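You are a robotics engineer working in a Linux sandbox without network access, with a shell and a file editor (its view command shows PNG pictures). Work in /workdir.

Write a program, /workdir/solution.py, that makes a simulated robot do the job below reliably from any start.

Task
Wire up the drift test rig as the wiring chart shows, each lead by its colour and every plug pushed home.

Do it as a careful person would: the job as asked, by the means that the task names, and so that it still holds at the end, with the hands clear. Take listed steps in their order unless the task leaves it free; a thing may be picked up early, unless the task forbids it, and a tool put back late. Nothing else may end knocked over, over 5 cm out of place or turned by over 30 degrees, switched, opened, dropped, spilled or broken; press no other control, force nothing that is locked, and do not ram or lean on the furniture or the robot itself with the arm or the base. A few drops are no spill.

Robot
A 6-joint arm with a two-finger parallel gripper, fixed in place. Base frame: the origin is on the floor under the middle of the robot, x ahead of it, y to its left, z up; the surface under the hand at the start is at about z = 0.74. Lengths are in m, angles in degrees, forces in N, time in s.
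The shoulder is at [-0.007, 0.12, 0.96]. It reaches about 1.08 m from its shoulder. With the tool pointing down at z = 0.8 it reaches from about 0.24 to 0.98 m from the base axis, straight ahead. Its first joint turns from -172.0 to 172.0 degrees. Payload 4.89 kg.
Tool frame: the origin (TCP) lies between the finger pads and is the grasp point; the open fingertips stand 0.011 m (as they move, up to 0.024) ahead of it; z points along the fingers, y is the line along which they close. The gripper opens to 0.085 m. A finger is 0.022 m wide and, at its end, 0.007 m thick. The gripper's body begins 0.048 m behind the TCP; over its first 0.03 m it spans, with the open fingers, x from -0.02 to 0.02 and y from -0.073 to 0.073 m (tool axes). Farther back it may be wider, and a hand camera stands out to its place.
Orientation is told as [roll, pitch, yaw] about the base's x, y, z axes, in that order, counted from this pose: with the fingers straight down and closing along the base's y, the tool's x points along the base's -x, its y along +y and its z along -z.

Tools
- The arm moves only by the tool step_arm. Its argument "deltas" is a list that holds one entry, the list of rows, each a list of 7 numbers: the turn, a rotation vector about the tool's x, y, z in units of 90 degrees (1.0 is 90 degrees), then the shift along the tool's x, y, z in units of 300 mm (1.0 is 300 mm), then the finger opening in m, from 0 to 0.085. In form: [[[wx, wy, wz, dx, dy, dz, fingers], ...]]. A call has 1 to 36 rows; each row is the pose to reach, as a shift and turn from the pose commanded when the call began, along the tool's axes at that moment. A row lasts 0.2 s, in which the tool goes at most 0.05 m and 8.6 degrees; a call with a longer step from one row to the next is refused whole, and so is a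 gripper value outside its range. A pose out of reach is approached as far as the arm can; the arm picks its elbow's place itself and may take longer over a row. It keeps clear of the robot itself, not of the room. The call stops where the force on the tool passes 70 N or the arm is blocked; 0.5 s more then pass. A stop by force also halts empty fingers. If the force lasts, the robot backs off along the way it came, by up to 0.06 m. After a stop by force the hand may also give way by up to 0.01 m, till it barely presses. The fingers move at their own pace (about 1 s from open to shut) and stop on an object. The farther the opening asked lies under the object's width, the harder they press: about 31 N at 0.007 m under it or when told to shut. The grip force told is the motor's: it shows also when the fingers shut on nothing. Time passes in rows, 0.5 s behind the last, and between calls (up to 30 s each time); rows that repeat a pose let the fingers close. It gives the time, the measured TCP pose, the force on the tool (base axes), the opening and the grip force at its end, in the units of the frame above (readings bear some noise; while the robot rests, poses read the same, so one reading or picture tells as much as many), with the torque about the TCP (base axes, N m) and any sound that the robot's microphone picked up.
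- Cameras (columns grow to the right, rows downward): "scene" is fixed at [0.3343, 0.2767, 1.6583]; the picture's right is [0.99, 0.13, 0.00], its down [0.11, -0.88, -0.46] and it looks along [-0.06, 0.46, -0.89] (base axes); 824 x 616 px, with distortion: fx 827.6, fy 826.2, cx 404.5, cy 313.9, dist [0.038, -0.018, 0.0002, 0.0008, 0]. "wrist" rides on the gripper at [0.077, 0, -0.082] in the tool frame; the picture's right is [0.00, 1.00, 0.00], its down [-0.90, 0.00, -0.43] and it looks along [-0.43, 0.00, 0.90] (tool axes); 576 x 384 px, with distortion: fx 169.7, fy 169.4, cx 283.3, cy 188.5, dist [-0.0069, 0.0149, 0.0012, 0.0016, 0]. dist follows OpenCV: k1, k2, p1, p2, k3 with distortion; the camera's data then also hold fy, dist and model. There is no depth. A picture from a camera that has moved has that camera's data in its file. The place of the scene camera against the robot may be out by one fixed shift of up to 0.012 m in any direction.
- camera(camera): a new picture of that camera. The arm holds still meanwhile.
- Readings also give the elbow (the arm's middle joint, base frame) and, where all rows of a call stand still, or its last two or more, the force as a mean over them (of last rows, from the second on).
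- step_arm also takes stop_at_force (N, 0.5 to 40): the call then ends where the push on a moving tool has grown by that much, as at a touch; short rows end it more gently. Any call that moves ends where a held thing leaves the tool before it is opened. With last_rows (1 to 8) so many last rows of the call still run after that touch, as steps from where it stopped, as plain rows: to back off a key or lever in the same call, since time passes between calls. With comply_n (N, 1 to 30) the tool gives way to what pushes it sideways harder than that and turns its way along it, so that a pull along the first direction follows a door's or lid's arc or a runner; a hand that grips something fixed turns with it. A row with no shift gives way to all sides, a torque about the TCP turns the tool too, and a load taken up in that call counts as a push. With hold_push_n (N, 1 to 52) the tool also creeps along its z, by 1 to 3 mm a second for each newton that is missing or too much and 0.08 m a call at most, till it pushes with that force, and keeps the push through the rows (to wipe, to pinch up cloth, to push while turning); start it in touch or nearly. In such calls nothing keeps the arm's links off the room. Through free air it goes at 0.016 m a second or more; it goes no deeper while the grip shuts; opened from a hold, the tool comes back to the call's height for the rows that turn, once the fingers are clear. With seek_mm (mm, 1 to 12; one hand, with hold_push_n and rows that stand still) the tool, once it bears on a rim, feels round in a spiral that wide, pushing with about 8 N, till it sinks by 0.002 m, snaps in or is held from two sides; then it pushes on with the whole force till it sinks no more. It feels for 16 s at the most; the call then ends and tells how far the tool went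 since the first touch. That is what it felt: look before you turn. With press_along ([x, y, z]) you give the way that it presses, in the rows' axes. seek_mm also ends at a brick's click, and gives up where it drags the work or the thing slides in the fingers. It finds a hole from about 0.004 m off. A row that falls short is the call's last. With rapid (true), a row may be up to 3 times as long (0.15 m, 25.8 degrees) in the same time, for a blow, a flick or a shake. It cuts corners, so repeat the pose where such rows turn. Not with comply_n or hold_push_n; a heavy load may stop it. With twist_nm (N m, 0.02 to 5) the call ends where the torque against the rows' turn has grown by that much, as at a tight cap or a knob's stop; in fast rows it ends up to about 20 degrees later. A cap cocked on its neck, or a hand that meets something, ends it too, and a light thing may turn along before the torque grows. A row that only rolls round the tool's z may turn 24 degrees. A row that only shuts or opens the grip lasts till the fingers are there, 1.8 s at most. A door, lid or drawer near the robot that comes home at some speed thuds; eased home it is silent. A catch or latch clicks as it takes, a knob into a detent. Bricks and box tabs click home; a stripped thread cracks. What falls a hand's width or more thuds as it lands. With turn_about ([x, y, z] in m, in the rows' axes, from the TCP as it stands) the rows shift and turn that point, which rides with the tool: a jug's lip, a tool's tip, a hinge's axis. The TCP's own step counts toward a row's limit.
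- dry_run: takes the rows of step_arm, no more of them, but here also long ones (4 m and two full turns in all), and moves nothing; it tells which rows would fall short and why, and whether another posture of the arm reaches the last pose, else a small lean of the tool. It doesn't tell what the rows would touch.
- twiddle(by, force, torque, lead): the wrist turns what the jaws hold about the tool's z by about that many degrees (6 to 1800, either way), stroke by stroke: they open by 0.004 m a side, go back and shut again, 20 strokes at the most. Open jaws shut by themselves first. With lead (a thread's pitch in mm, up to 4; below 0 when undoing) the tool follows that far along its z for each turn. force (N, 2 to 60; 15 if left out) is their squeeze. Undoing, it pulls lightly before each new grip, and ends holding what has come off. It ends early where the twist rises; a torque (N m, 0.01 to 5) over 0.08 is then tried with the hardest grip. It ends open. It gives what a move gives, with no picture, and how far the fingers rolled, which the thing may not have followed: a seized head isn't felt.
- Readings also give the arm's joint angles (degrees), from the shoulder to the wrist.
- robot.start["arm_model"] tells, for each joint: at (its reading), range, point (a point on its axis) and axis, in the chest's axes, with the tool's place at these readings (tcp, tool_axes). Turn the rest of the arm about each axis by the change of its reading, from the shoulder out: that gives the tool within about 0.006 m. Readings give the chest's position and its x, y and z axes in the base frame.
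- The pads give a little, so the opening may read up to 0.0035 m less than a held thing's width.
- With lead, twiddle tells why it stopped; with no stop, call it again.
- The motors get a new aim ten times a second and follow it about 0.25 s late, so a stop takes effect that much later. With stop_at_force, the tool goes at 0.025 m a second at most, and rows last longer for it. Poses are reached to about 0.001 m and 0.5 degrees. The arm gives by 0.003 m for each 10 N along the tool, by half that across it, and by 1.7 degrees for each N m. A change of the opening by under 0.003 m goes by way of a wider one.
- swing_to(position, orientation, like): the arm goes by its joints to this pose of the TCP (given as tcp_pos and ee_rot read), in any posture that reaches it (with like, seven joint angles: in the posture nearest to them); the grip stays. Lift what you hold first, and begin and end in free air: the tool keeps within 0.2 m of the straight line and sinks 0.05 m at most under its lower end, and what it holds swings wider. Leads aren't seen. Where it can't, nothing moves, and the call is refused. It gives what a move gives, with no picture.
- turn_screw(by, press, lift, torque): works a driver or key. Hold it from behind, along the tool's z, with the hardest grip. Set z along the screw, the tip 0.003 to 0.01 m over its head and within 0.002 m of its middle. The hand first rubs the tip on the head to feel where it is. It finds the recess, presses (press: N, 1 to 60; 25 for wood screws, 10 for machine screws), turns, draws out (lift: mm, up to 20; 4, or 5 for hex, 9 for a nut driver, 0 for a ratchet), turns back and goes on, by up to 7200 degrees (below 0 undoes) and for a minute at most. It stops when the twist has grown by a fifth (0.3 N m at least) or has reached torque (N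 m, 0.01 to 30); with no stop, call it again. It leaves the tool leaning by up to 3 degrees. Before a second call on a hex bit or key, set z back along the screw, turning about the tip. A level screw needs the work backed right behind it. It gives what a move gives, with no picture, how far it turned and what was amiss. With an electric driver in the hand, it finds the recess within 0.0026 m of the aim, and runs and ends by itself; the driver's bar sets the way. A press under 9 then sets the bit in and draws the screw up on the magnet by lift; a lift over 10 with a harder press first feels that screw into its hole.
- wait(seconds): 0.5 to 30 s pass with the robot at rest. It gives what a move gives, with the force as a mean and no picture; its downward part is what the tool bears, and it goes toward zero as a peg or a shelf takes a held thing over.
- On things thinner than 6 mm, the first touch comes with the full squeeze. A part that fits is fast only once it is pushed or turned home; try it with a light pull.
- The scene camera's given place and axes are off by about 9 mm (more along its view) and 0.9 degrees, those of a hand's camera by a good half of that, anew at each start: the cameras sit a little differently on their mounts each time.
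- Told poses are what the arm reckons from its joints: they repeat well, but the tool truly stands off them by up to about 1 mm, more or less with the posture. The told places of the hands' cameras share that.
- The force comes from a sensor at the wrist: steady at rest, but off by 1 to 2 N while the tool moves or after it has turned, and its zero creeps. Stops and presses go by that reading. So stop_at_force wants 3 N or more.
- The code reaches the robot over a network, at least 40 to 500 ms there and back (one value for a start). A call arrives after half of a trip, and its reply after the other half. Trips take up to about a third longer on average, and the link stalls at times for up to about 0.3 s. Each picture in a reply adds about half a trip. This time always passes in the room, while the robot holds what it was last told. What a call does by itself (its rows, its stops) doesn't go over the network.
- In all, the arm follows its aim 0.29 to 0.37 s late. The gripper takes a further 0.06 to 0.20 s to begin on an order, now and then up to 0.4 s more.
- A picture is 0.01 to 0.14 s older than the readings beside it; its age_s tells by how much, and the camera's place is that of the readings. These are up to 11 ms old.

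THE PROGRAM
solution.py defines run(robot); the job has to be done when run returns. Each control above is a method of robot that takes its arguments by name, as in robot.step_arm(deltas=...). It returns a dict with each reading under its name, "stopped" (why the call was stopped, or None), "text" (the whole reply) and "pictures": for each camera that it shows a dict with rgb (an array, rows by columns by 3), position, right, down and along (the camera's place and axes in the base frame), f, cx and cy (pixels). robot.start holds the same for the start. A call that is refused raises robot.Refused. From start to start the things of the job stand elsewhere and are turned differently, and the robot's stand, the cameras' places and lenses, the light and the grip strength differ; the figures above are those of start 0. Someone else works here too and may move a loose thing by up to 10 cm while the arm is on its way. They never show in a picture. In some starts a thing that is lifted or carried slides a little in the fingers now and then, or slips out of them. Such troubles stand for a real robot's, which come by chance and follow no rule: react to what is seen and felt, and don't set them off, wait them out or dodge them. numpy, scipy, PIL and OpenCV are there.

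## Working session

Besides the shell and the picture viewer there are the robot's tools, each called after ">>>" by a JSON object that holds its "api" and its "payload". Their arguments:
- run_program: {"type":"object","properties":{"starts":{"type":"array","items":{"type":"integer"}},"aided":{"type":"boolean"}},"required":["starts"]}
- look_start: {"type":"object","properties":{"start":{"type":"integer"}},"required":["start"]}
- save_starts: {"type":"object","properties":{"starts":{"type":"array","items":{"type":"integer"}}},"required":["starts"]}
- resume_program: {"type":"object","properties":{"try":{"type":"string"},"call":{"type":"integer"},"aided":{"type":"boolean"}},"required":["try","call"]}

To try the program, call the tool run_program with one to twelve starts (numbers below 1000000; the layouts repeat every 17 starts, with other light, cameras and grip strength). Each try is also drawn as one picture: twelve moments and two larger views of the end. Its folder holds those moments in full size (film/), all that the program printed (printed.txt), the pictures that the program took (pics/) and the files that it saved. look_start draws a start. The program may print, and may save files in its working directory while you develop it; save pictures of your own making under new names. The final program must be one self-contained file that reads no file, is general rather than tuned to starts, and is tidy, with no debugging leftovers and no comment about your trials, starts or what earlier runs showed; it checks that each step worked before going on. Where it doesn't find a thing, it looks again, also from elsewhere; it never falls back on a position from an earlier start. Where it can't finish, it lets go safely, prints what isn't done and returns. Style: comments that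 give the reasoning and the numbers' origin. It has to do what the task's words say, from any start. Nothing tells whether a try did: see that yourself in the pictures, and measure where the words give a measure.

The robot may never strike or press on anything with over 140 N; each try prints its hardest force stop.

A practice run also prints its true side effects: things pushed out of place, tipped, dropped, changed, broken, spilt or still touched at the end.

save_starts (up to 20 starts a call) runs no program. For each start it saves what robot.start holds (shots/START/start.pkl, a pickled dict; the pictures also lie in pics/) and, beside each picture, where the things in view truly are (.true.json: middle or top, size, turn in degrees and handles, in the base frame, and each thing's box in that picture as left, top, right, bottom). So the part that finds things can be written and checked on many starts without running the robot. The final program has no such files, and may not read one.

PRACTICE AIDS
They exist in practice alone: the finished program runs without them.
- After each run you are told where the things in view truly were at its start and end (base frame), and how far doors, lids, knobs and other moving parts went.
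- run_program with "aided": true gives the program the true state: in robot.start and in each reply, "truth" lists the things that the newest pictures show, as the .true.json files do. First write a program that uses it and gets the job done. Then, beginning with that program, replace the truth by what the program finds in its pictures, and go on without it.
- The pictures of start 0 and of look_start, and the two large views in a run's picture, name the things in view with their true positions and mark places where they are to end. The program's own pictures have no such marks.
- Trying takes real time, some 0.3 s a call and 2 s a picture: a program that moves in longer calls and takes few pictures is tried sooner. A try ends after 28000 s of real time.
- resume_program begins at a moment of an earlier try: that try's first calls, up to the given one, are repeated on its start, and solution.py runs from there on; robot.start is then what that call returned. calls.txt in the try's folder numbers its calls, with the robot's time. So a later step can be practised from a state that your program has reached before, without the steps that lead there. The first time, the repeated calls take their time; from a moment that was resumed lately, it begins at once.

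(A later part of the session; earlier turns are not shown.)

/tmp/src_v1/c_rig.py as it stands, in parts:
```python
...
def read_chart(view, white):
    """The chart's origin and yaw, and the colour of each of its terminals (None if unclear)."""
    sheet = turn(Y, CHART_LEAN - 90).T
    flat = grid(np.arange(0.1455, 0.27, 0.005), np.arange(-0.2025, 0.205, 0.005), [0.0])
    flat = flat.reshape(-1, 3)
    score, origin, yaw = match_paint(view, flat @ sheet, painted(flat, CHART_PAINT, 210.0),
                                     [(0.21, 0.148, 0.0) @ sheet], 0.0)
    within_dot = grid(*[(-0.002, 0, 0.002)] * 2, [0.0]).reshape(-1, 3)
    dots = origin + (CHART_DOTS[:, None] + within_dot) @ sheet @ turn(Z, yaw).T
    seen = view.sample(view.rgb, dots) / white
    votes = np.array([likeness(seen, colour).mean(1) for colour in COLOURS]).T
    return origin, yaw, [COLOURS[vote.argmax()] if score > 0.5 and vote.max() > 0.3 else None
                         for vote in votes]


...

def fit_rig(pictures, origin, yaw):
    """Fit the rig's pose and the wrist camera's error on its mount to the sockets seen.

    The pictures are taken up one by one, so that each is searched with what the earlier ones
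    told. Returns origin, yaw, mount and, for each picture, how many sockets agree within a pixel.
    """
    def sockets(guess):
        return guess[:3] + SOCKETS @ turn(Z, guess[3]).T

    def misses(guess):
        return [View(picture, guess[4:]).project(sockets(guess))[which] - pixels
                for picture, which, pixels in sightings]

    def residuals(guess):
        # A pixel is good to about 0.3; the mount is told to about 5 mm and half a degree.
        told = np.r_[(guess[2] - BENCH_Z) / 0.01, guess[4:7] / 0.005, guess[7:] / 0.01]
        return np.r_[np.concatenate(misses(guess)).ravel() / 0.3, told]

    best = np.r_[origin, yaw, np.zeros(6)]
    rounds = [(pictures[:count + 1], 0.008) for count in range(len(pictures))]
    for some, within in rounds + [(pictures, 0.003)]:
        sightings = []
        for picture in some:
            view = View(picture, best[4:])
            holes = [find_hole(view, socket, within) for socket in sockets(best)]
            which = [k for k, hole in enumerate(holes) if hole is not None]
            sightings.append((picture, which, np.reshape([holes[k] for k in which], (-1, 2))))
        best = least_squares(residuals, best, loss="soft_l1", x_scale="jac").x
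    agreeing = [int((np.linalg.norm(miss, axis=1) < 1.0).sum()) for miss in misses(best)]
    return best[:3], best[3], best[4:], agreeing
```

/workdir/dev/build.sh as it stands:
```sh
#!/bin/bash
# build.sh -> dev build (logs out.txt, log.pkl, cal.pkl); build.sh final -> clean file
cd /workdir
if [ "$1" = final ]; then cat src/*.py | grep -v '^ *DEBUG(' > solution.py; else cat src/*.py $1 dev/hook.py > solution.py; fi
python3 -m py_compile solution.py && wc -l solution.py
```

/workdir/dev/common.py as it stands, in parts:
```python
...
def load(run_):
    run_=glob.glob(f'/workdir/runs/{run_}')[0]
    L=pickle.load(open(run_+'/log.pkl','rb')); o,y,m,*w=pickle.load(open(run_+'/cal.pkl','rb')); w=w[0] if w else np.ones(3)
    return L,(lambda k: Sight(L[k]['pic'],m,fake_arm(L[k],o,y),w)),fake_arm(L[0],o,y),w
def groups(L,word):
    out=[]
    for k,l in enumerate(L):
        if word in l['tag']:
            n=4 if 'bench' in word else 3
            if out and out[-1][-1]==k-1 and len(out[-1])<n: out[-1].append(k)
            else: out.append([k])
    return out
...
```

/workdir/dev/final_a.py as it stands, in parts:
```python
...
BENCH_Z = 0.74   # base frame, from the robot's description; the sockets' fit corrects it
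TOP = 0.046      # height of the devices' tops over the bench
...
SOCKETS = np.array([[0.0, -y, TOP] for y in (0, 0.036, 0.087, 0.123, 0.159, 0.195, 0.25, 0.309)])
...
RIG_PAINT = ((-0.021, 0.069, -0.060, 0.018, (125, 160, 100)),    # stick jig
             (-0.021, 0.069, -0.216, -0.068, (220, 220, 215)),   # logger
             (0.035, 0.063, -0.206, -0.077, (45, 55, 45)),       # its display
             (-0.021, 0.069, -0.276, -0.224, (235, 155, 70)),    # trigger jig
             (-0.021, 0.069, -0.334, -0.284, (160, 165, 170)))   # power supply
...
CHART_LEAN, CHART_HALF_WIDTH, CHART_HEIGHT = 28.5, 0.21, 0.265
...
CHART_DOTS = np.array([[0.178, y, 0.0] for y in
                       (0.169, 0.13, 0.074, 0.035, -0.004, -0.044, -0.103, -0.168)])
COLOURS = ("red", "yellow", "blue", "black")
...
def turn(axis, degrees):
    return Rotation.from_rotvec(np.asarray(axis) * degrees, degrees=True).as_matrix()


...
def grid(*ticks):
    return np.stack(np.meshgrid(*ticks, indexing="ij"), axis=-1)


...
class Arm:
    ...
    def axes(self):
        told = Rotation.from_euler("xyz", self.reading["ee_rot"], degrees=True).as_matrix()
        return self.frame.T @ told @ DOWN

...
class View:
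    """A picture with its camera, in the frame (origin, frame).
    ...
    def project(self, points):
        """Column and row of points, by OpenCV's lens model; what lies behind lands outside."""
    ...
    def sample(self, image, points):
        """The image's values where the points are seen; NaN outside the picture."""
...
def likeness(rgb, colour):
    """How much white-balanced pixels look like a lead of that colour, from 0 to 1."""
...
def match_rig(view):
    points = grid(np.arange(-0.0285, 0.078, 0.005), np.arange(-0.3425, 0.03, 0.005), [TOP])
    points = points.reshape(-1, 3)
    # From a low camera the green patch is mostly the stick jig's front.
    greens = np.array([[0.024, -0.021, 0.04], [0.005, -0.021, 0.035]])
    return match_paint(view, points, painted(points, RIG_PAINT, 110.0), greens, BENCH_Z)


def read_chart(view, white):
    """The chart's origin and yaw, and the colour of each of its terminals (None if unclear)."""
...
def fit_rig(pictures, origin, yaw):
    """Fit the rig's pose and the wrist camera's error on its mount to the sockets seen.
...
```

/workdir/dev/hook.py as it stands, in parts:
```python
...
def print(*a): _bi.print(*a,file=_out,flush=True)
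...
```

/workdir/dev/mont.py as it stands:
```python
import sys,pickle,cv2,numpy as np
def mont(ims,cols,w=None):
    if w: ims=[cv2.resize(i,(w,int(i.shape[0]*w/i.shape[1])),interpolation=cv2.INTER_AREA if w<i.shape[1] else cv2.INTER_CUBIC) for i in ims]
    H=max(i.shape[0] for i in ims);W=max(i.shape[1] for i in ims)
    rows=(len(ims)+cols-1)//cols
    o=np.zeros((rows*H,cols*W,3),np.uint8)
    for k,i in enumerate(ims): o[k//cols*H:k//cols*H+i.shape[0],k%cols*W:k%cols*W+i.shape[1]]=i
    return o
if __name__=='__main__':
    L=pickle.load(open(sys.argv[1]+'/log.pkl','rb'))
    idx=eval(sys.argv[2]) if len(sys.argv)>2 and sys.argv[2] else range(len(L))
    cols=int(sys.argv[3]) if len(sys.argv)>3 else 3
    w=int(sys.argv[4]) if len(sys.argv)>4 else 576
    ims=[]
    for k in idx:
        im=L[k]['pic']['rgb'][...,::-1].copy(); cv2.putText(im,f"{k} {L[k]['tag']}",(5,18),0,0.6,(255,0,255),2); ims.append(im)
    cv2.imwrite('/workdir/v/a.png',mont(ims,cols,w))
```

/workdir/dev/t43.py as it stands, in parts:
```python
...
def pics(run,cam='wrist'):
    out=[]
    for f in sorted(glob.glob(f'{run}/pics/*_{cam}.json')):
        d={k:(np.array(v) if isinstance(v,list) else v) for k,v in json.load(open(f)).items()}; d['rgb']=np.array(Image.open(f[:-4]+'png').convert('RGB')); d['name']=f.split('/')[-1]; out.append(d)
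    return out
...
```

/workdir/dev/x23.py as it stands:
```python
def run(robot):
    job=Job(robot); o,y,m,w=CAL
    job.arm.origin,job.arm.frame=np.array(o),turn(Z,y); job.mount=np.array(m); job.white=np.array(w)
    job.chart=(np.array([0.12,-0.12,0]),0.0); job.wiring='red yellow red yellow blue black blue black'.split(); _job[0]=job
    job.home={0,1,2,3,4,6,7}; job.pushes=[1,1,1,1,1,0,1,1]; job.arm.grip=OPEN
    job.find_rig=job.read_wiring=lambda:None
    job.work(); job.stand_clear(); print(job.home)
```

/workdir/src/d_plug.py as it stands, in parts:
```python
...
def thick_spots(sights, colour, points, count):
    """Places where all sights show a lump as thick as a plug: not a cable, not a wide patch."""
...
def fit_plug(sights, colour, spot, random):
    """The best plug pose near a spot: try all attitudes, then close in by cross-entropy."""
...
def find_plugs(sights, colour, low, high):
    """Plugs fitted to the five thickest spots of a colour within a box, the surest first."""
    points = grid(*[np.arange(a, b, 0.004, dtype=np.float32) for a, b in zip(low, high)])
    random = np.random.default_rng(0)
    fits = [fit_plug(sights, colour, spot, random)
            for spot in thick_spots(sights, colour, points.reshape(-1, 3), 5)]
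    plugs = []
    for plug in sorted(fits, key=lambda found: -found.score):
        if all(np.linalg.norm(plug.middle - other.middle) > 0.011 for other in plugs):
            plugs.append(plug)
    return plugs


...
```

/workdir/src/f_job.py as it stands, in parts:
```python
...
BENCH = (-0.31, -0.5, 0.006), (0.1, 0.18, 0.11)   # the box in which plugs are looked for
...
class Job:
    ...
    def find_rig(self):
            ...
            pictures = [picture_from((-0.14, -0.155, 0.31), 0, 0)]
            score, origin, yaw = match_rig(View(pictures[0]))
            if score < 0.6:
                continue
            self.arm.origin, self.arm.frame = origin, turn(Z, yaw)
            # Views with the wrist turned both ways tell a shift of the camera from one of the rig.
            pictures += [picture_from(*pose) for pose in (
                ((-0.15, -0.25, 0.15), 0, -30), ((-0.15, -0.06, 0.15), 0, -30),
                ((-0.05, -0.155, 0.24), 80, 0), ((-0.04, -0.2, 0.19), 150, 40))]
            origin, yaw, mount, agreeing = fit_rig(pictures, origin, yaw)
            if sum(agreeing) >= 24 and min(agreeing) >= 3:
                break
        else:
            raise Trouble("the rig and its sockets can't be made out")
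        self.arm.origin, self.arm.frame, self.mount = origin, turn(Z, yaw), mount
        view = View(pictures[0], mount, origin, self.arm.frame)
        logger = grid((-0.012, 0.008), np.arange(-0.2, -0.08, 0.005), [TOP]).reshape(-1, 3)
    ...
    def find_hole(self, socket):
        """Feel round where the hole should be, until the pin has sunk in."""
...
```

View /workdir/v/a.png

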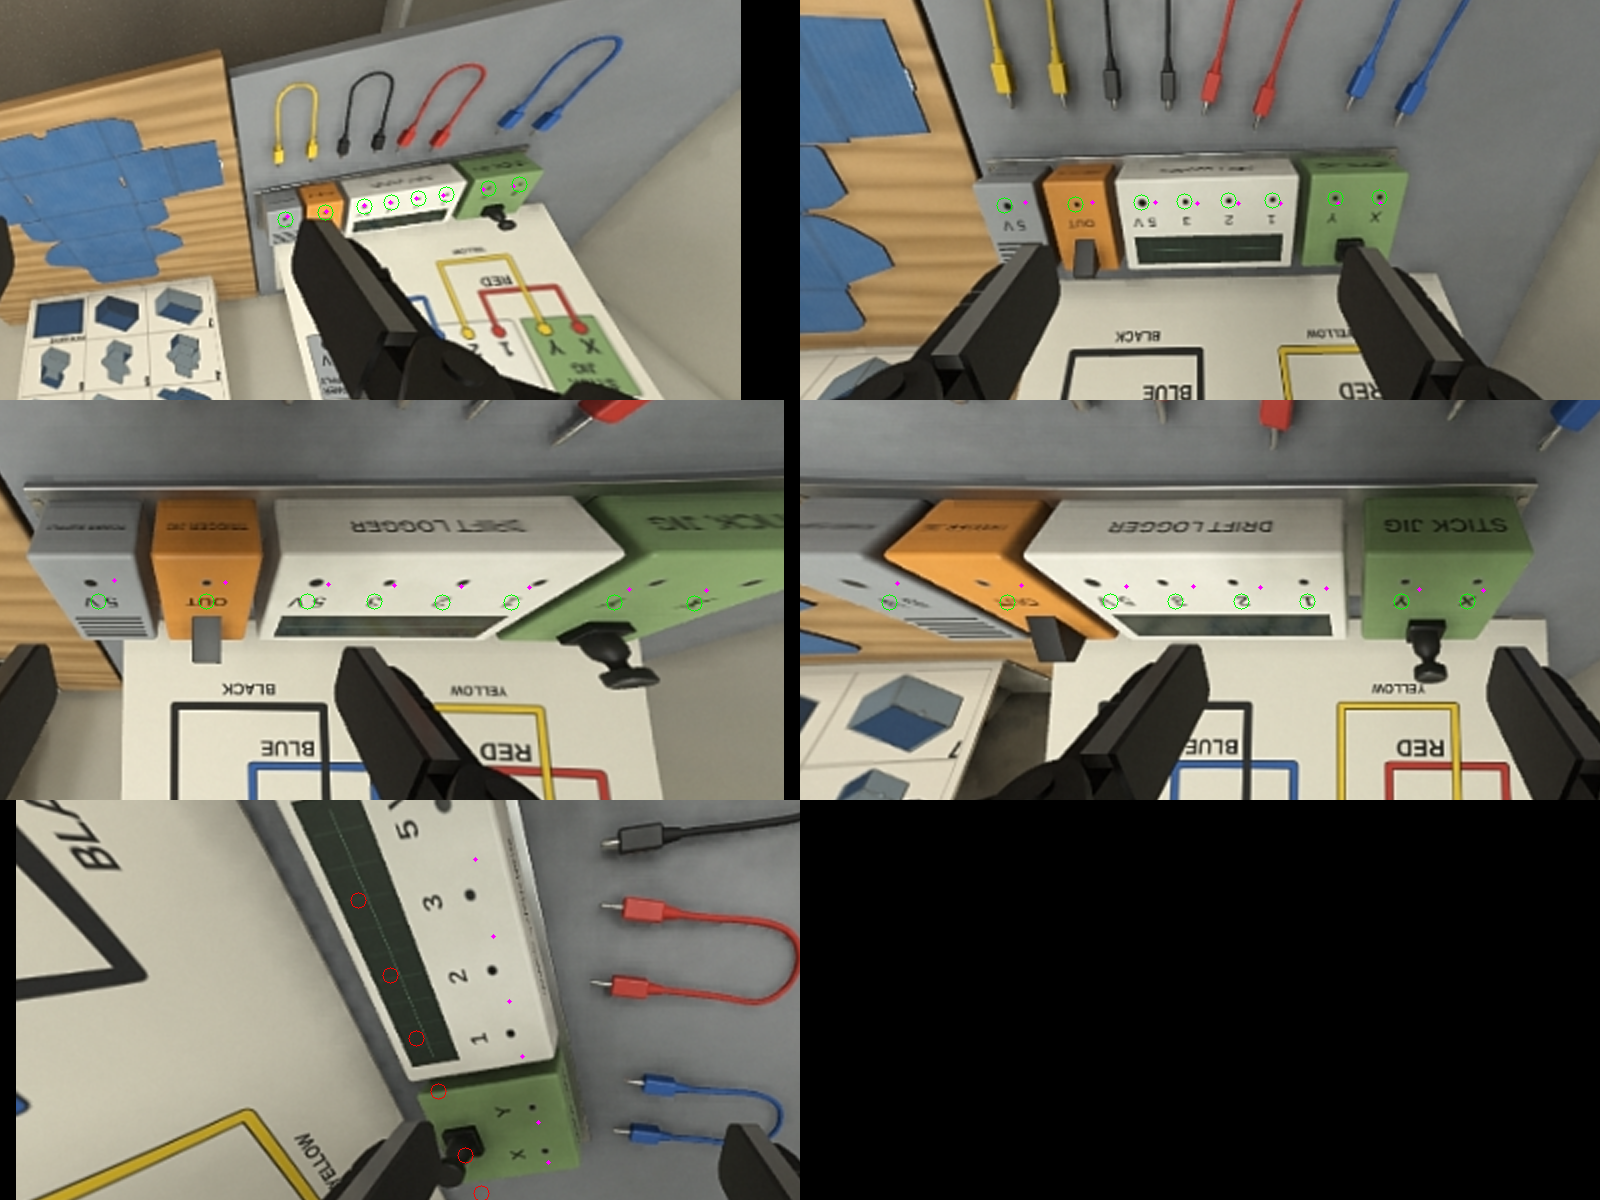

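```bash
cd /workdir && cat > dev/t44.py <<'E'
__name__='x'; exec(open('/workdir/dev/t43.py').read())
P=pics('runs/026_start307')
S=P[1:6]; s,o,y=match_rig(View(S[0]))
_ls=least_squares; H=[]
def least_squares(f,x,**k):
    r=_ls(f,x,**k); H.append(r.x); print(r.x[:4],r.x[4:]*1000,len(f(x))//2-3,round(r.cost,1)); return r
o2,y2,m,n=fit_rig(S,o,y); print(n)
ims=[]; H=[np.r_[o,y,np.zeros(6)]]+H
for p,g in zip(S,H):
    im=cv2.resize(p['rgb'][...,::-1],None,fx=2,fy=2,interpolation=cv2.INTER_CUBIC)
    v=View(p,g[4:]); W=g[:3]+SOCKETS@turn(Z,g[3]).T
    for w in W:
        h=find_hole(v,w,0.008); cv2.circle(im,tuple((v.project(w)*2+.5).round().astype(int)),2,(255,0,255),-1)
        if h is not None: cv2.circle(im,tuple((h*2+.5).round().astype(int)),8,(0,255,0),1)
    c=(v.project(W.mean(0))*2).astype(int); im=cv2.copyMakeBorder(im,300,300,400,400,0); ims.append(im[c[1]+180:c[1]+420,c[0]:c[0]+800])
cv2.imwrite('v/a.png',np.vstack([cv2.resize(ims[0][60:180,200:600],None,fx=2,fy=2)]+ims[1:3]))
print('from the true pose'); print(fit_rig(S,np.array([0.448,0.832,0.74]),45.0))
E
python3 dev/t44.py
```

```text
[ 0.44   0.823  0.75  44.798] [ 0.004 -0.762  1.683  0.86  -4.819 -2.096] 7 0.7
[ 0.455  0.837  0.771 44.273] [  0.069  18.762  -9.096 -23.526  -6.02    5.703] 13 71.1
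[ 0.451  0.835  0.769 44.963] [  0.134  16.852 -10.212 -17.399   2.835  -7.279] 24 97.0
[ 0.448  0.833  0.768 45.146] [ -0.066  16.14  -12.868 -10.125   3.003  -8.32 ] 30 150.0
[ 0.445  0.834  0.767 45.443] [  1.588  14.839 -12.487 -10.83    9.118 -11.048] 35 251.3
[ 0.445  0.834  0.767 45.508] [  1.146  14.318 -12.144 -12.162  10.379 -11.364] 36 210.5
[5, 2, 4, 0, 0]
from the true pose
[ 0.44   0.823  0.75  44.838] [ 0.004 -0.769  1.702  0.845 -6.402 -2.635] 8 0.8
[ 0.455  0.837  0.771 44.299] [  0.07   18.885  -9.126 -23.549  -5.928   5.279] 13 70.4
[ 0.451  0.836  0.769 44.944] [  0.134  16.918 -10.123 -17.728   2.633  -7.081] 24 95.4
[ 0.448  0.833  0.768 45.152] [ -0.05   16.17  -12.926 -10.093   2.953  -8.387] 30 149.7
[ 0.445  0.834  0.767 45.449] [  1.585  14.842 -12.494 -10.809   9.101 -11.104] 35 251.6
[ 0.445  0.834  0.767 45.513] [  1.131  14.314 -12.138 -12.184  10.426 -11.405] 36 211.2
(array([0.445, 0.834, 0.767]), np.float64(45.512753169130235), array([ 0.001,  0.014, -0.012, -0.012,  0.01 , -0.011]), [5, 2, 4, 0, 0])
```

View /workdir/v/a.png

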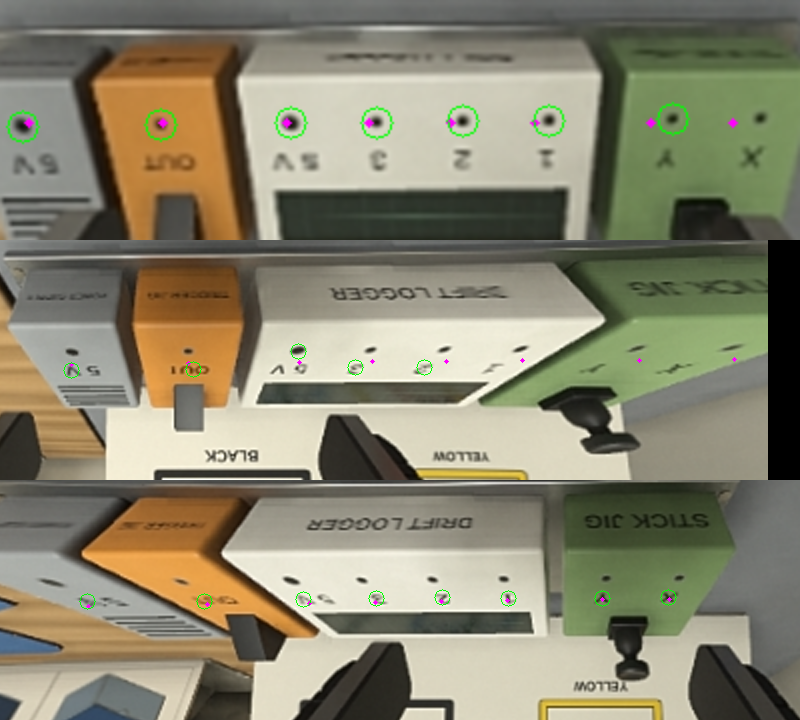

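```bash
cd /workdir && nproc && cat > dev/t45.py <<'E'
__name__='x'; exec(open('/workdir/dev/t43.py').read())
out=[]; seen=set()
for d in sorted(glob.glob('runs/0*'),reverse=True):
    st=d.split('start')[1]
    if st in seen or int(d[5:8])<10: continue
    try: P=pics(d)[:7]
    except Exception as e: continue
    if len(P)<7: continue
    S=P[1:6]; s,o,y=match_rig(View(S[0]))
    if s<0.6 or abs(S[0]['position'][2]-1.05)>0.01 or abs(S[1]['position'][2]-0.89)>0.01: continue
    seen.add(st); o2,y2,m,n=fit_rig(S,o,y); out.append(dict(run=d,S=S,chart=P[6],o=o2,y=y2,m=m,n=n,s=s))
pickle.dump(out,open('dev/rigs.pkl','wb'))
G=[e for e in out if sum(e['n'])>=24]; print(len(out),len(G))
M=np.array([np.r_[e['o'][2],e['y'],e['m']*1000,e['s']] for e in G]); print(M.mean(0),M.std(0),M.min(0),M.max(0),sep='\n'); print(np.sort(M[:,0]).round(4)[[0,1,2,-3,-2,-1]].tolist())
E
time python3 dev/t45.py
```

```text
2
80 78
[ 0.74  45.025  0.108  0.349 -0.254 -1.42  -0.358  0.917  0.806]
[0.    0.076 2.917 3.426 5.131 5.031 5.149 6.57  0.021]
[  0.738  44.746  -6.38   -7.002 -10.307 -10.906 -12.019 -13.851   0.747]
[ 0.741 45.194  6.814  8.518 11.202 10.897 10.786 14.356  0.841]
[0.7385, 0.7388, 0.739, 0.7409, 0.7409, 0.741]
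real	2m40.817s
user	2m16.278s
sys	0m7.270s
```

```bash
cd /workdir && cp src/c_rig.py dev/c_rig_old.py && python3 - <<'E'
p='src/c_rig.py'; s=open(p).read()
a=s.index("def fit_rig(")
s=s[:a]+'''def fit_rig(pictures, origin, yaw):
    """Fit the rig's pose and the wrist camera's error on its mount to the sockets seen.

    The pictures are taken up one by one, so that each is searched with what the earlier ones
    told. Returns origin, yaw, mount and, for each picture, how many sockets agree within a pixel.
    """
    def sockets(guess, ahead=0.0):
        return guess[:3] + (SOCKETS + ahead * X) @ turn(Z, guess[3]).T

    def sighting(picture, ahead, within):
        view = View(picture, best[4:])
        holes = [find_hole(view, socket, within) for socket in sockets(best, ahead)]
        which = [k for k, hole in enumerate(holes) if hole is not None]
        return picture, which, np.reshape([holes[k] for k in which], (-1, 2))

    def misses(guess, sightings):
        return [View(picture, guess[4:]).project(sockets(guess))[which] - pixels
                for picture, which, pixels in sightings]

    def residuals(guess, sightings):
        # A pixel is good to about 0.3; the mount is told to about 5 mm and half a degree, and the
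        # bench's height is rounded to a cm.
        told = np.r_[(guess[2] - BENCH_Z) / 0.003, guess[4:7] / 0.005, guess[7:] / 0.01]
        return np.r_[np.concatenate(misses(guess, sightings)).ravel() / 0.3, told]

    def fitted(sightings):
        fit = least_squares(residuals, best, args=(sightings,), loss="soft_l1", x_scale="jac")
        return fit.x, sightings

    def agreeing(fit, pixels):
        return [int((np.linalg.norm(miss, axis=1) < pixels).sum()) for miss in misses(*fit)]

    best, seen = np.r_[origin, yaw, np.zeros(6)], []
    for picture in pictures:
        # The labels, 15 mm behind the holes, are dark spots too, but less evenly set. So the row
        # is sought at three distances, and the one that fits best is kept.
        best, seen = max((fitted(seen + [sighting(picture, ahead, 0.008)])
                          for ahead in (0.0, -0.007, 0.007)),
                         key=lambda fit: sum(agreeing(fit, 0.5)))
    best, seen = fitted([sighting(picture, 0.0, 0.003) for picture in pictures])
    return best[:3], best[3], best[4:], agreeing((best, seen), 1.0)


'''
open(p,'w').write(s)
E
cat > dev/t46.py <<'E'
import os; os.environ['OMP_NUM_THREADS']=os.environ['OPENBLAS_NUM_THREADS']='1'
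exec(open('/workdir/dev/common.py').read())
new_fit=fit_rig
D=[e for e in pickle.load(open('dev/rigs.pkl','rb'))]
for e in D:
    if sum(e['n'])<24:
        o,y,m,n=fit_rig(e['S'],*match_rig(View(e['S'][0]))[1:]); print(e['run'],e['n'],'->',o,y,m*1000,n); e.update(o=o,y=y,m=m,n=n)
if sys.argv[1]=='old': exec(open('dev/c_rig_old.py').read())
gain=float(sys.argv[2]); rg=np.random.default_rng(int(sys.argv[3])); bad=wrong=0; t=time.time(); E=[]
for e in D:
    err=rg.normal(0,1,6).clip(-2.2,2.2)*(0.0033,0.0033,0.0055,0.0055,0.0055,0.0065)*gain
    S=[]
    for p in e['S']:
        v=View(p,e['m']); ax=v.axes@Rotation.from_rotvec(-err[3:]).as_matrix()
        S.append(dict(p,position=v.eye-ax@err[:3],right=ax[:,0],down=ax[:,1],along=ax[:,2]))
    s,o0,y0=match_rig(View(S[0])); o,y,m,n=fit_rig(S,o0,y0)
    d=np.linalg.norm(o+SOCKETS@turn(Z,y).T-e['o']-SOCKETS@turn(Z,e['y']).T,axis=1).max()*1000
    ok=s>=0.6 and sum(n)>=24 and min(n)>=3
    if ok: E.append(d)
    if not ok or d>1: print(' ',e['run'][5:],'ACCEPTED' if ok else 'rejected',round(s,2),n,round(d,1),(err*1000).round())
    bad+=not ok; wrong+=ok and d>1
print(sys.argv[1:],'rejected',bad,'wrong',wrong,'of',len(D),'median/max',np.median(E).round(2),np.max(E).round(2),'s each',round((time.time()-t)/len(D),1))
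E
(python3 dev/t46.py old 1.5 0 > /tmp/o.txt &) ; python3 dev/t46.py new 1.5 0; cat /tmp/o.txt | tail -n +3
```

```text
runs/026_start307 [5, 2, 4, 0, 0] -> [0.447 0.832 0.741] 45.087879312677146 [  1.66    2.862  15.433 -10.802  -4.898  -6.98 ] [8, 7, 8, 6, 6]
runs/014_start67 [7, 4, 0, 2, 0] -> [0.412 0.726 0.741] 45.01158465195362 [ -2.351   6.903  10.053 -10.628  -3.116   9.62 ] [8, 8, 8, 6, 7]
['new', '1.5', '0'] rejected 0 wrong 0 of 80 median/max 0.02 0.08 s each 1.4
  026_start309 rejected 0.77 [8, 8, 8, 1, 1] 12.5 [-11.  -1. -10.  -6.  -4.  -3.]
  026_start300 rejected 0.82 [8, 8, 8, 0, 0] 9.3 [  8.   7.   5. -18.   0.   7.]
  024_start217 rejected 0.78 [4, 2, 0, 0, 0] 47.1 [  5.  -3.  15. -11.  -5.   9.]
  023_start211 rejected 0.81 [8, 8, 8, 1, 1] 12.8 [-11.   2.  -5.   1.  -1.   2.]
  023_start210 rejected 0.76 [1, 4, 8, 0, 0] 71.8 [ 3. -4. 12.  6.  7. 11.]
  023_start206 rejected 0.83 [6, 8, 8, 1, 1] 12.4 [-11.   6.   3.   3.   3.   4.]
  021_start112 rejected 0.72 [5, 8, 8, 1, 1] 12.8 [ -6.  -6. -15.  -8. -18. -11.]
  015_start109 rejected 0.79 [8, 7, 8, 0, 0] 10.2 [ 11.   5.  -6. -11.  -8.  -0.]
  015_start105 rejected 0.74 [7, 4, 6, 3, 0] 13.3 [ -1.  -3. -18.   1.  -9. -10.]
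  011_start29 rejected 0.74 [8, 8, 8, 1, 1] 12.2 [ -7.  10. -11.   8.  -9.  11.]
['old', '1.5', '0'] rejected 10 wrong 0 of 80 median/max 0.02 0.06 s each 0.9
```

```bash
cd /workdir && (python3 dev/t46.py new 2.0 1 > /tmp/o.txt &) ; python3 dev/t46.py new 1.5 2 | tail -n +3; sleep 5; tail -n +3 /tmp/o.txt; cat > dev/t47.py <<'E'
exec(open('/workdir/dev/common.py').read())
D=[e for e in pickle.load(open('dev/rigs.pkl','rb')) if sum(e['n'])>=24]
D.sort(key=lambda e:e['n'][4]); ims=[]
for e in D[:3]+D[-1:]:
    p=e['S'][4]; im=p['rgb'][...,::-1].copy(); v=View(p,e['m']); print(e['run'],e['n'])
    for w in e['o']+SOCKETS@turn(Z,e['y']).T:
        h=find_hole(v,w,0.003); cv2.circle(im,tuple(v.project(w).round().astype(int)),7,(0,255,0) if h is not None else (0,0,255),1)
    ims.append(im)
cv2.imwrite('v/a.png',np.vstack([np.hstack(ims[:2]),np.hstack(ims[2:])]))
E
python3 dev/t47.py
```

```text
['new', '1.5', '2'] rejected 0 wrong 0 of 80 median/max 0.02 0.14 s each 1.4
  026_start307 rejected 0.8 [8, 7, 8, 0, 0] 18.8 [-15. -12.  -2.  -5.   2.   3.]
  026_start306 rejected 0.82 [8, 8, 8, 1, 0] 22.0 [14. -7. -4. 22.  7.  9.]
  023_start211 rejected 0.81 [8, 8, 8, 0, 0] 12.1 [12. -1. -8.  2. -2. 11.]
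['new', '2.0', '1'] rejected 3 wrong 0 of 80 median/max 0.02 0.1 s each 1.4
runs/024_start212 [8, 7, 7, 6, 3]
runs/023_start206 [8, 8, 8, 6, 3]
runs/023_start201 [8, 8, 7, 6, 3]
runs/021_start115 [8, 8, 8, 6, 8]
```

View /workdir/v/a.png

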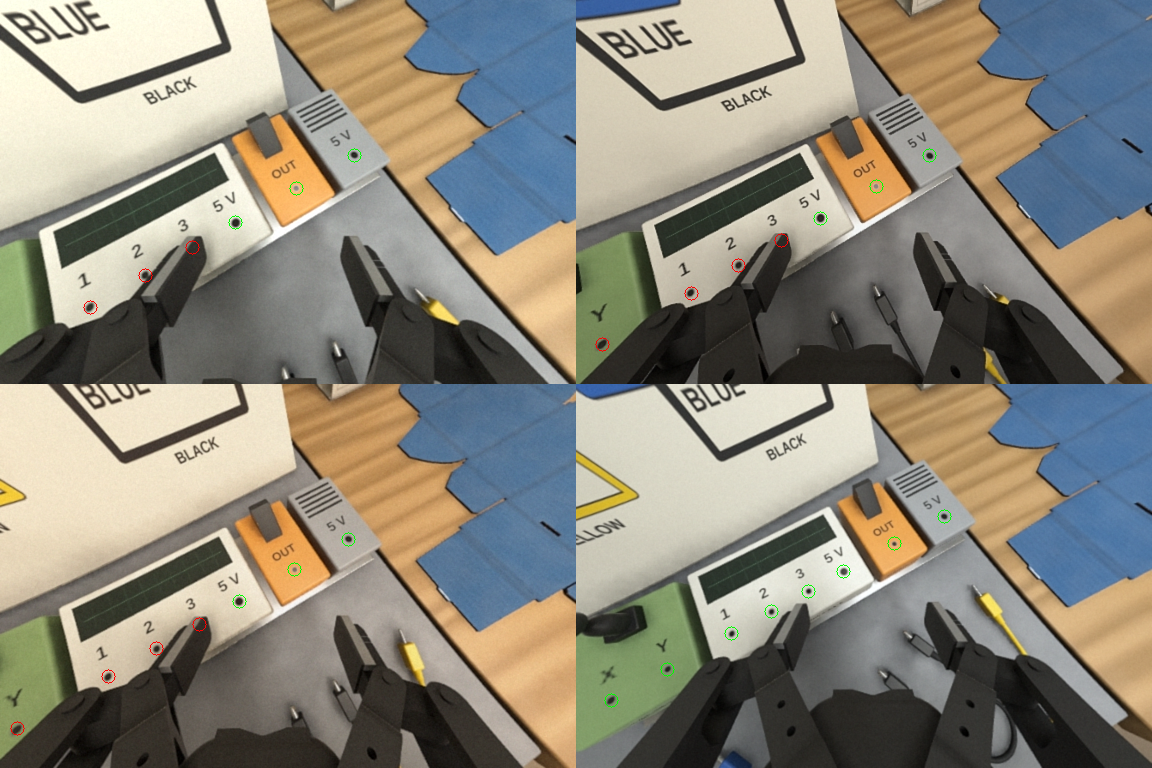

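```bash
cd /workdir && python3 - <<'E'
def rep(p,a,b):
    s=open(p).read(); assert s.count(a)==1,(a,s.count(a)); open(p,'w').write(s.replace(a,b))
p='src/c_rig.py'
rep(p,'''    def sockets(guess, ahead=0.0):
        return guess[:3] + (SOCKETS + ahead * X) @ turn(Z, guess[3]).T

    def sighting(picture, ahead, within):''','''    def sockets(guess, shift=0.0):
        return guess[:3] + (SOCKETS + shift) @ turn(Z, guess[3]).T

    def sighting(picture, shift, within):''')
rep(p,"sockets(best, ahead)]","sockets(best, shift)]")
rep(p,'''    for picture in pictures:
        # The labels, 15 mm behind the holes, are dark spots too, but less evenly set. So the row
        # is sought at three distances, and the one that fits best is kept.
        best, seen = max((fitted(seen + [sighting(picture, ahead, 0.008)])
                          for ahead in (0.0, -0.007, 0.007)),
''','''    # The row may be 15 mm off in a new picture. Just so far behind it stand the labels, dark spots
    # too but less evenly set. So it is sought at nine places, and the one that fits best is kept.
    shifts = grid(*[(0.0, -0.01, 0.01)] * 2, [0.0]).reshape(-1, 3)
    for picture in pictures:
        best, seen = max((fitted(seen + [sighting(picture, shift, 0.008)]) for shift in shifts),
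''')
rep('src/f_job.py','((-0.04, -0.2, 0.19), 150, 40)','((-0.055, -0.2, 0.19), 150, 40)')
E
(python3 dev/t46.py new 2.0 1 > /tmp/o.txt &) ; python3 dev/t46.py new 2.0 3; sleep 10; tail -n +3 /tmp/o.txt
```

```text
runs/026_start307 [5, 2, 4, 0, 0] -> [0.447 0.832 0.741] 45.087879312677146 [  1.66    2.862  15.433 -10.802  -4.898  -6.98 ] [8, 7, 8, 6, 6]
runs/014_start67 [7, 4, 0, 2, 0] -> [0.412 0.726 0.741] 45.011722982777265 [ -2.351   6.904  10.053 -10.628  -3.116   9.617] [8, 8, 8, 6, 7]
['new', '2.0', '3'] rejected 0 wrong 0 of 80 median/max 0.02 0.1 s each 2.5
['new', '2.0', '1'] rejected 0 wrong 0 of 80 median/max 0.02 0.08 s each 2.4
```

```bash
cd /workdir && cat > dev/t48.py <<'E'
exec(open('/workdir/dev/common.py').read())
import re
D=[e for e in pickle.load(open('dev/rigs.pkl','rb')) if sum(e['n'])>=24]
_mp=match_paint; last=[0]
def match_paint(*a):
    r=_mp(*a); last[0]=r[0]; return r
W='red yellow red yellow blue black blue black'.split(); R=[]
rg=np.random.default_rng(0); bad=0
for e in D:
    for stress in (0,1):
        cast=np.exp(rg.normal(0,0.05,3)*stress+rg.normal(0,0.15)*stress); sg=rg.uniform(0.01,0.9)
        def alter(p):
            if not stress: return p
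            im=cv2.GaussianBlur(p['rgb'].astype(np.float32),(0,0),sg)*cast+rg.normal(0,3,p['rgb'].shape)
            return dict(p,rgb=im.clip(0,255).astype(np.uint8))
        p0=alter(e['S'][0]); s,o,y=match_rig(View(p0))
        if stress:
            o,y,m,n=fit_rig([p0]+[alter(p) for p in e['S'][1:]],o,y)
            if s<0.6 or sum(n)<24 or min(n)<3: print('rig',e['run'],s,n,cast,sg)
        fr=turn(Z,e['y']); view=View(p0,e['m'],e['o'],fr)
        logger=grid((-0.012,0.008),np.arange(-0.2,-0.08,0.005),[TOP]).reshape(-1,3)
        w=np.nanmedian(view.sample(view.rgb,logger),axis=0)/RIG_PAINT[1][4]; w/=w.mean()
        v=View(alter(e['chart']),e['m'],e['o'],fr); o,y,c=read_chart(v,w)
        sheet=turn(Y,CHART_LEAN-90).T; wd=grid(*[(-0.002,0,0.002)]*2,[0.0]).reshape(-1,3)
        seen=v.sample(v.rgb,o+(CHART_DOTS[:,None]+wd)@sheet@turn(Z,y).T)/w
        V=np.array([likeness(seen,k).mean(1) for k in COLOURS]).T
        own=[V[i,COLOURS.index(k)] for i,k in enumerate(W)]
        R.append([stress,s,last[0],*own,np.sort(V,1)[:,-2].max()])
        if c!=W: print('chart',e['run'],stress,c,cast,sg)
R=np.array(R)
for st in (0,1): print(st,'min',R[R[:,0]==st].min(0)[1:],'\n  max',R[R[:,0]==st].max(0)[1:])
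S={}
for f in sorted(glob.glob('runs/01[0-5]*/out.txt')+glob.glob('runs/02[134]*/out.txt')):
    L=[l for l in open(f) if l.startswith('  > plugs')][:4]
    for l in L:
        m=re.findall(r'(red|yellow|blue|black) (\d\.\d\d)',l)
        if len(m)>=2: S.setdefault(m[0][0],[]).append((float(m[1][1]),f[5:-8]))
for c,v in S.items(): print(c,len(v),sorted(v)[:4])
E
python3 dev/t48.py
```

```text
chart runs/023_start202 1 ['red', 'yellow', 'red', 'yellow', 'blue', None, 'blue', 'black'] [1.221 1.133 1.177] 0.21750424003162253
0 min [0.747 0.694 0.621 0.872 0.971 0.726 0.848 0.465 0.824 0.508 0.   ] 
  max [0.841 0.803 1.    1.    1.    1.    1.    0.915 1.    0.903 0.048]
1 min [0.738 0.68  0.707 0.735 0.862 0.648 0.722 0.267 0.698 0.347 0.   ] 
  max [0.839 0.814 1.    1.    1.    1.    1.    1.    0.995 0.999 0.092]
red 68 [(0.68, '023_start205'), (0.68, '024_start216'), (0.69, '011_start20'), (0.69, '021_start123')]
yellow 68 [(0.58, '014_start53'), (0.6, '023_start202'), (0.63, '023_start205'), (0.66, '013_start41')]
blue 69 [(0.19, '021_start112'), (0.68, '023_start202'), (0.7, '014_start65'), (0.71, '013_start47')]
black 68 [(0.0, '011_start24'), (0.0, '015_start102'), (0.29, '021_start128'), (0.31, '014_start53')]
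```

```bash
cd /workdir && python3 - <<'E'
def rep(p,a,b):
    s=open(p).read(); assert s.count(a)==1,(a,s.count(a)); open(p,'w').write(s.replace(a,b))
rep('src/c_rig.py','''    return origin, yaw, [COLOURS[vote.argmax()] if score > 0.5 and vote.max() > 0.3 else None
''','''    # A dot gets 0.4 or more for its own colour and under 0.1 for the others.
    return origin, yaw, [COLOURS[vote.argmax()] if score > 0.5 and vote.max() > 0.2 else None
''')
E
for r in 011_start24 015_start102 021_start128 014_start53; do echo $r; grep "> plugs \[black" runs/$r/out.txt | sed -E 's/ [fd]\[[^]]*\]//g; s/  +/ /g' | cut -c1-130 | head -5; done; python3 dev/mont.py runs/015_start102 "[6,7,8,9]" 2 576
```

```text
011_start24
 > plugs [black 0.84 [-119.7 -213.6 5.5]; black 0.00 [ 19.7 -61. 44.2]; black 0.00 [-10.1 -60.1 41.5]; black 0.00 [-242.3 -298. 88
 > plugs [black 0.84 [-119.3 -213.9 5.4]; black 0.83 [-116.7 -167.8 5.3]; black 0.00 [ 20.3 -61.2 44.5]; black 0.00 [ 8.3 -60.8 42
 > plugs [black 0.84 [-119.4 -213.7 5.4]; black 0.84 [-116.6 -167.8 5.3]; black 0.00 [ -1.3 -61.5 44.4]; black 0.00 [ 27.1 -61.3 4
 > plugs [black 0.84 [-119.2 -213.7 5.3]; black 0.31 [-241.9 -300.2 76.6]; black 0.00 [ 19.4 -61.3 44.1]; black 0.00 [-12.8 -61.3 
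 > plugs [black 0.83 [-116.6 -167.9 5.7]; black 0.83 [-119.3 -213.7 5.5]; black 0.31 [-238.4 -290.5 88.8]; black 0.00 [-11.4 -61.3
015_start102
 > plugs [black 0.68 [-128.3 -157.7 5.3]; black 0.00 [-145. -200.1 1.8]; black 0.00 [ 18.5 -61.7 45.4]; black 0.00 [ 34.2 -61.3 44
 > plugs [black 0.84 [-121.3 -158.4 5.1]; black 0.83 [-130.8 -203.7 5.5]; black 0.35 [ 31.3 -287.5 67.7]; black 0.00 [ 26.2 -61.5 
 > plugs [black 0.89 [-121.5 -159.2 5.5]] 
 > plugs [black 0.81 [ -31. -266.1 19.1]; black 0.00 [ 73.3 -284.6 21.6]; black 0.00 [ 55.2 -291.9 42.2]] 
 > plugs [black 0.83 [ -30.4 -265.9 18.9]; black 0.43 [ -41.5 -272.3 26.1]] 
021_start128
 > plugs [black 0.88 [ -73.4 -262.7 4.9]; black 0.29 [-246.4 -303.1 83.1]; black 0.00 [-240.5 -277.3 105.1]; black 0.00 [ 40.2 -61
 > plugs [black 0.88 [ -73.1 -262.7 4.7]; black 0.87 [ -78.8 -216.9 5.4]; black 0.00 [-240.3 -277. 105. ]; black 0.00 [-244.6 -288
 > plugs [black 0.88 [ -73.3 -262.6 5.2]; black 0.87 [ -78.1 -216.9 5.4]; black 0.00 [ 12.5 -60.8 41.6]; black 0.00 [ 26.4 -61.8 4
 > plugs [black 0.89 [ -73.2 -262.7 5.2]; black 0.87 [ -78.8 -217.1 5.2]; black 0.00 [-175.5 12.4 5. ]; black 0.00 [ 30.1 -61.6 44
 > plugs [black 0.88 [ -73.3 -262.5 5.8]] 
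014_start53
 > plugs [black 0.33 [-242.8 -306.3 85.7]; black 0.31 [-237.1 -288.7 105.3]; black 0.30 [-246.9 -306.4 75.1]; black 0.29 [-242. -2
 > plugs [black 0.81 [ -97.7 -158. 4.8]; black 0.36 [-242.2 -303.3 92.2]; black 0.31 [-245.5 -307.9 73.3]; black 0.31 [-236.5 -286
 > plugs [black 0.33 [-235. -289.3 108.8]; black 0.30 [-245.9 -306.8 75.6]; black 0.30 [-240. -287.9 95.8]; black 0.00 [-239.7 -30
 > plugs [black 0.82 [ -97.5 -157.9 4.9]; black 0.82 [ -98.2 -204. 4.2]; black 0.00 [ 12.7 -60.9 43.5]; black 0.00 [ 29.6 -61.5 43
 > plugs [black 0.86 [ -97.5 -158. 5.4]] 
```

View /workdir/v/a.png

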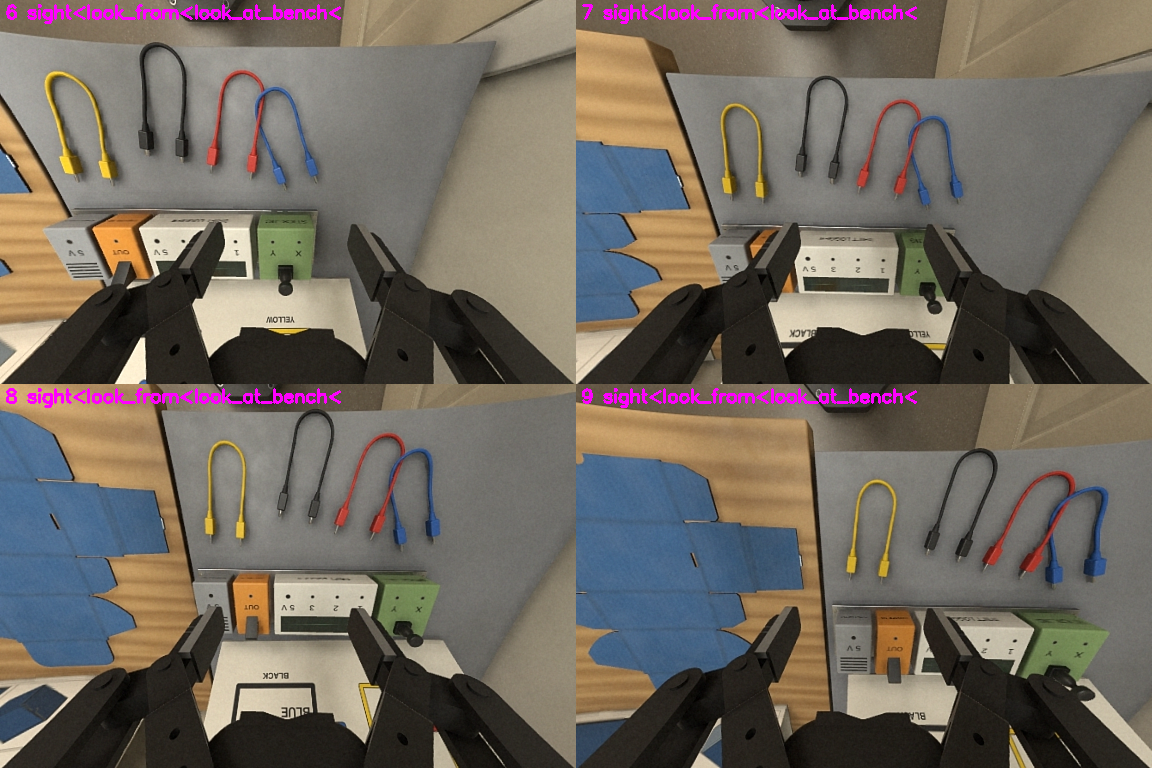

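```bash
cd /workdir && cat > dev/t49.py <<'E'
import os; os.environ['OMP_NUM_THREADS']=os.environ['OPENBLAS_NUM_THREADS']='1'
exec(open('/workdir/dev/common.py').read())
for r in sys.argv[1:]:
    L,S,a,w=load(r); out=[]
    for g in groups(L,'bench')[:3:2]:
        s=[S(k) for k in g]
        pts=grid(*[np.arange(a_,b,0.004,dtype=np.float32) for a_,b in zip(*BENCH)]).reshape(-1,3)
        t=time.time(); sp=thick_spots(s,'black',pts,20); rg=np.random.default_rng(0)
        sc=np.array([fit_plug(s,'black',p,rg).score for p in sp])
        out.append((len(sp),np.flatnonzero(sc>0.6).tolist(),round(float(sc[sc<0.6].max(initial=0)),2),round(time.time()-t,1)))
    print(r,out)
E
(python3 dev/t49.py 014_start53 011_start24 021_start128 023_start200 023_start201 023_start202 023_start203 023_start204 > /tmp/o.txt &); python3 dev/t49.py 023_start205 023_start206 023_start207 023_start208 023_start209 023_start210 023_start211 024_start212 024_start213; sleep 15; cat /tmp/o.txt
```

```text
023_start205 [(20, [0, 1, 9], 0.33, 4.4), (20, [0, 1], 0.22, 4.2)]
023_start206 [(20, [1, 9], 0.38, 4.2), (20, [0, 1, 3], 0.4, 4.5)]
023_start207 [(20, [2, 3, 16, 19], 0.55, 5.4), (20, [0, 1, 15, 16], 0.45, 5.6)]
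023_start208 [(20, [0, 2, 3, 8], 0.41, 4.5), (20, [0, 1, 2, 3], 0.47, 4.4)]
023_start209 [(20, [1, 2, 4, 7], 0.33, 4.4), (20, [2, 3, 6], 0.32, 4.7)]
023_start210 [(20, [0, 3, 4, 6], 0.45, 4.4), (20, [0, 1, 2, 7], 0.48, 4.4)]
023_start211 [(20, [0, 2, 3], 0.41, 4.3), (20, [0, 1, 2, 4], 0.39, 4.3)]
024_start212 [(20, [0, 1, 7, 16], 0.33, 4.3), (20, [0, 3, 4, 11], 0.34, 4.3)]
024_start213 [(20, [0, 4, 10], 0.36, 4.2), (20, [0, 1, 2], 0.38, 5.3)]
014_start53 [(20, [6, 7], 0.38, 4.2), (20, [5, 7, 10], 0.39, 4.2)]
011_start24 [(20, [1, 5, 7], 0.33, 4.2), (20, [1, 4, 5], 0.3, 4.3)]
021_start128 [(20, [1, 3, 5], 0.53, 5.7), (20, [0, 1, 2], 0.37, 5.6)]
023_start200 [(20, [0, 1, 2, 4], 0.28, 4.4), (20, [0, 1, 2, 3], 0.39, 4.3)]
023_start201 [(20, [0, 1, 11, 17], 0.57, 4.2), (20, [0, 1, 11], 0.43, 4.6)]
023_start202 [(19, [0, 1, 8], 0.54, 4.0), (20, [0, 1, 7], 0.57, 4.2)]
023_start203 [(20, [2, 3, 4, 6], 0.44, 4.2), (20, [3, 4, 5, 8], 0.46, 4.2)]
023_start204 [(20, [1, 2, 5, 6], 0.35, 4.3), (20, [0, 1, 3, 4], 0.57, 4.3)]
```

```bash
cd /workdir && python3 - <<'E'
def rep(p,a,b):
    s=open(p).read(); assert s.count(a)==1,(a,s.count(a)); open(p,'w').write(s.replace(a,b))
p='src/d_plug.py'
rep(p,'''fitted to the five thickest spots''','''fitted to the thickest spots''')
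rep(p,'''    random = np.random.default_rng(0)
    fits = [fit_plug(sights, colour, spot, random)
            for spot in thick_spots(sights, colour, points.reshape(-1, 3), 5)]
''','''    random = np.random.default_rng(0)
    count = 12 if colour == "black" else 5   # gaps, shadows and the floor make black lumps too
    fits = [fit_plug(sights, colour, spot, random)
            for spot in thick_spots(sights, colour, points.reshape(-1, 3), count)]
''')
E
dev/build.sh final; awk 'length>100{print FILENAME": "FNR}' solution.py; cp solution.py dev/final_b.py; md5sum solution.py
```

```text
1339 solution.py
39e46d017dbf2c4987e8b513ecf93600  solution.py
```

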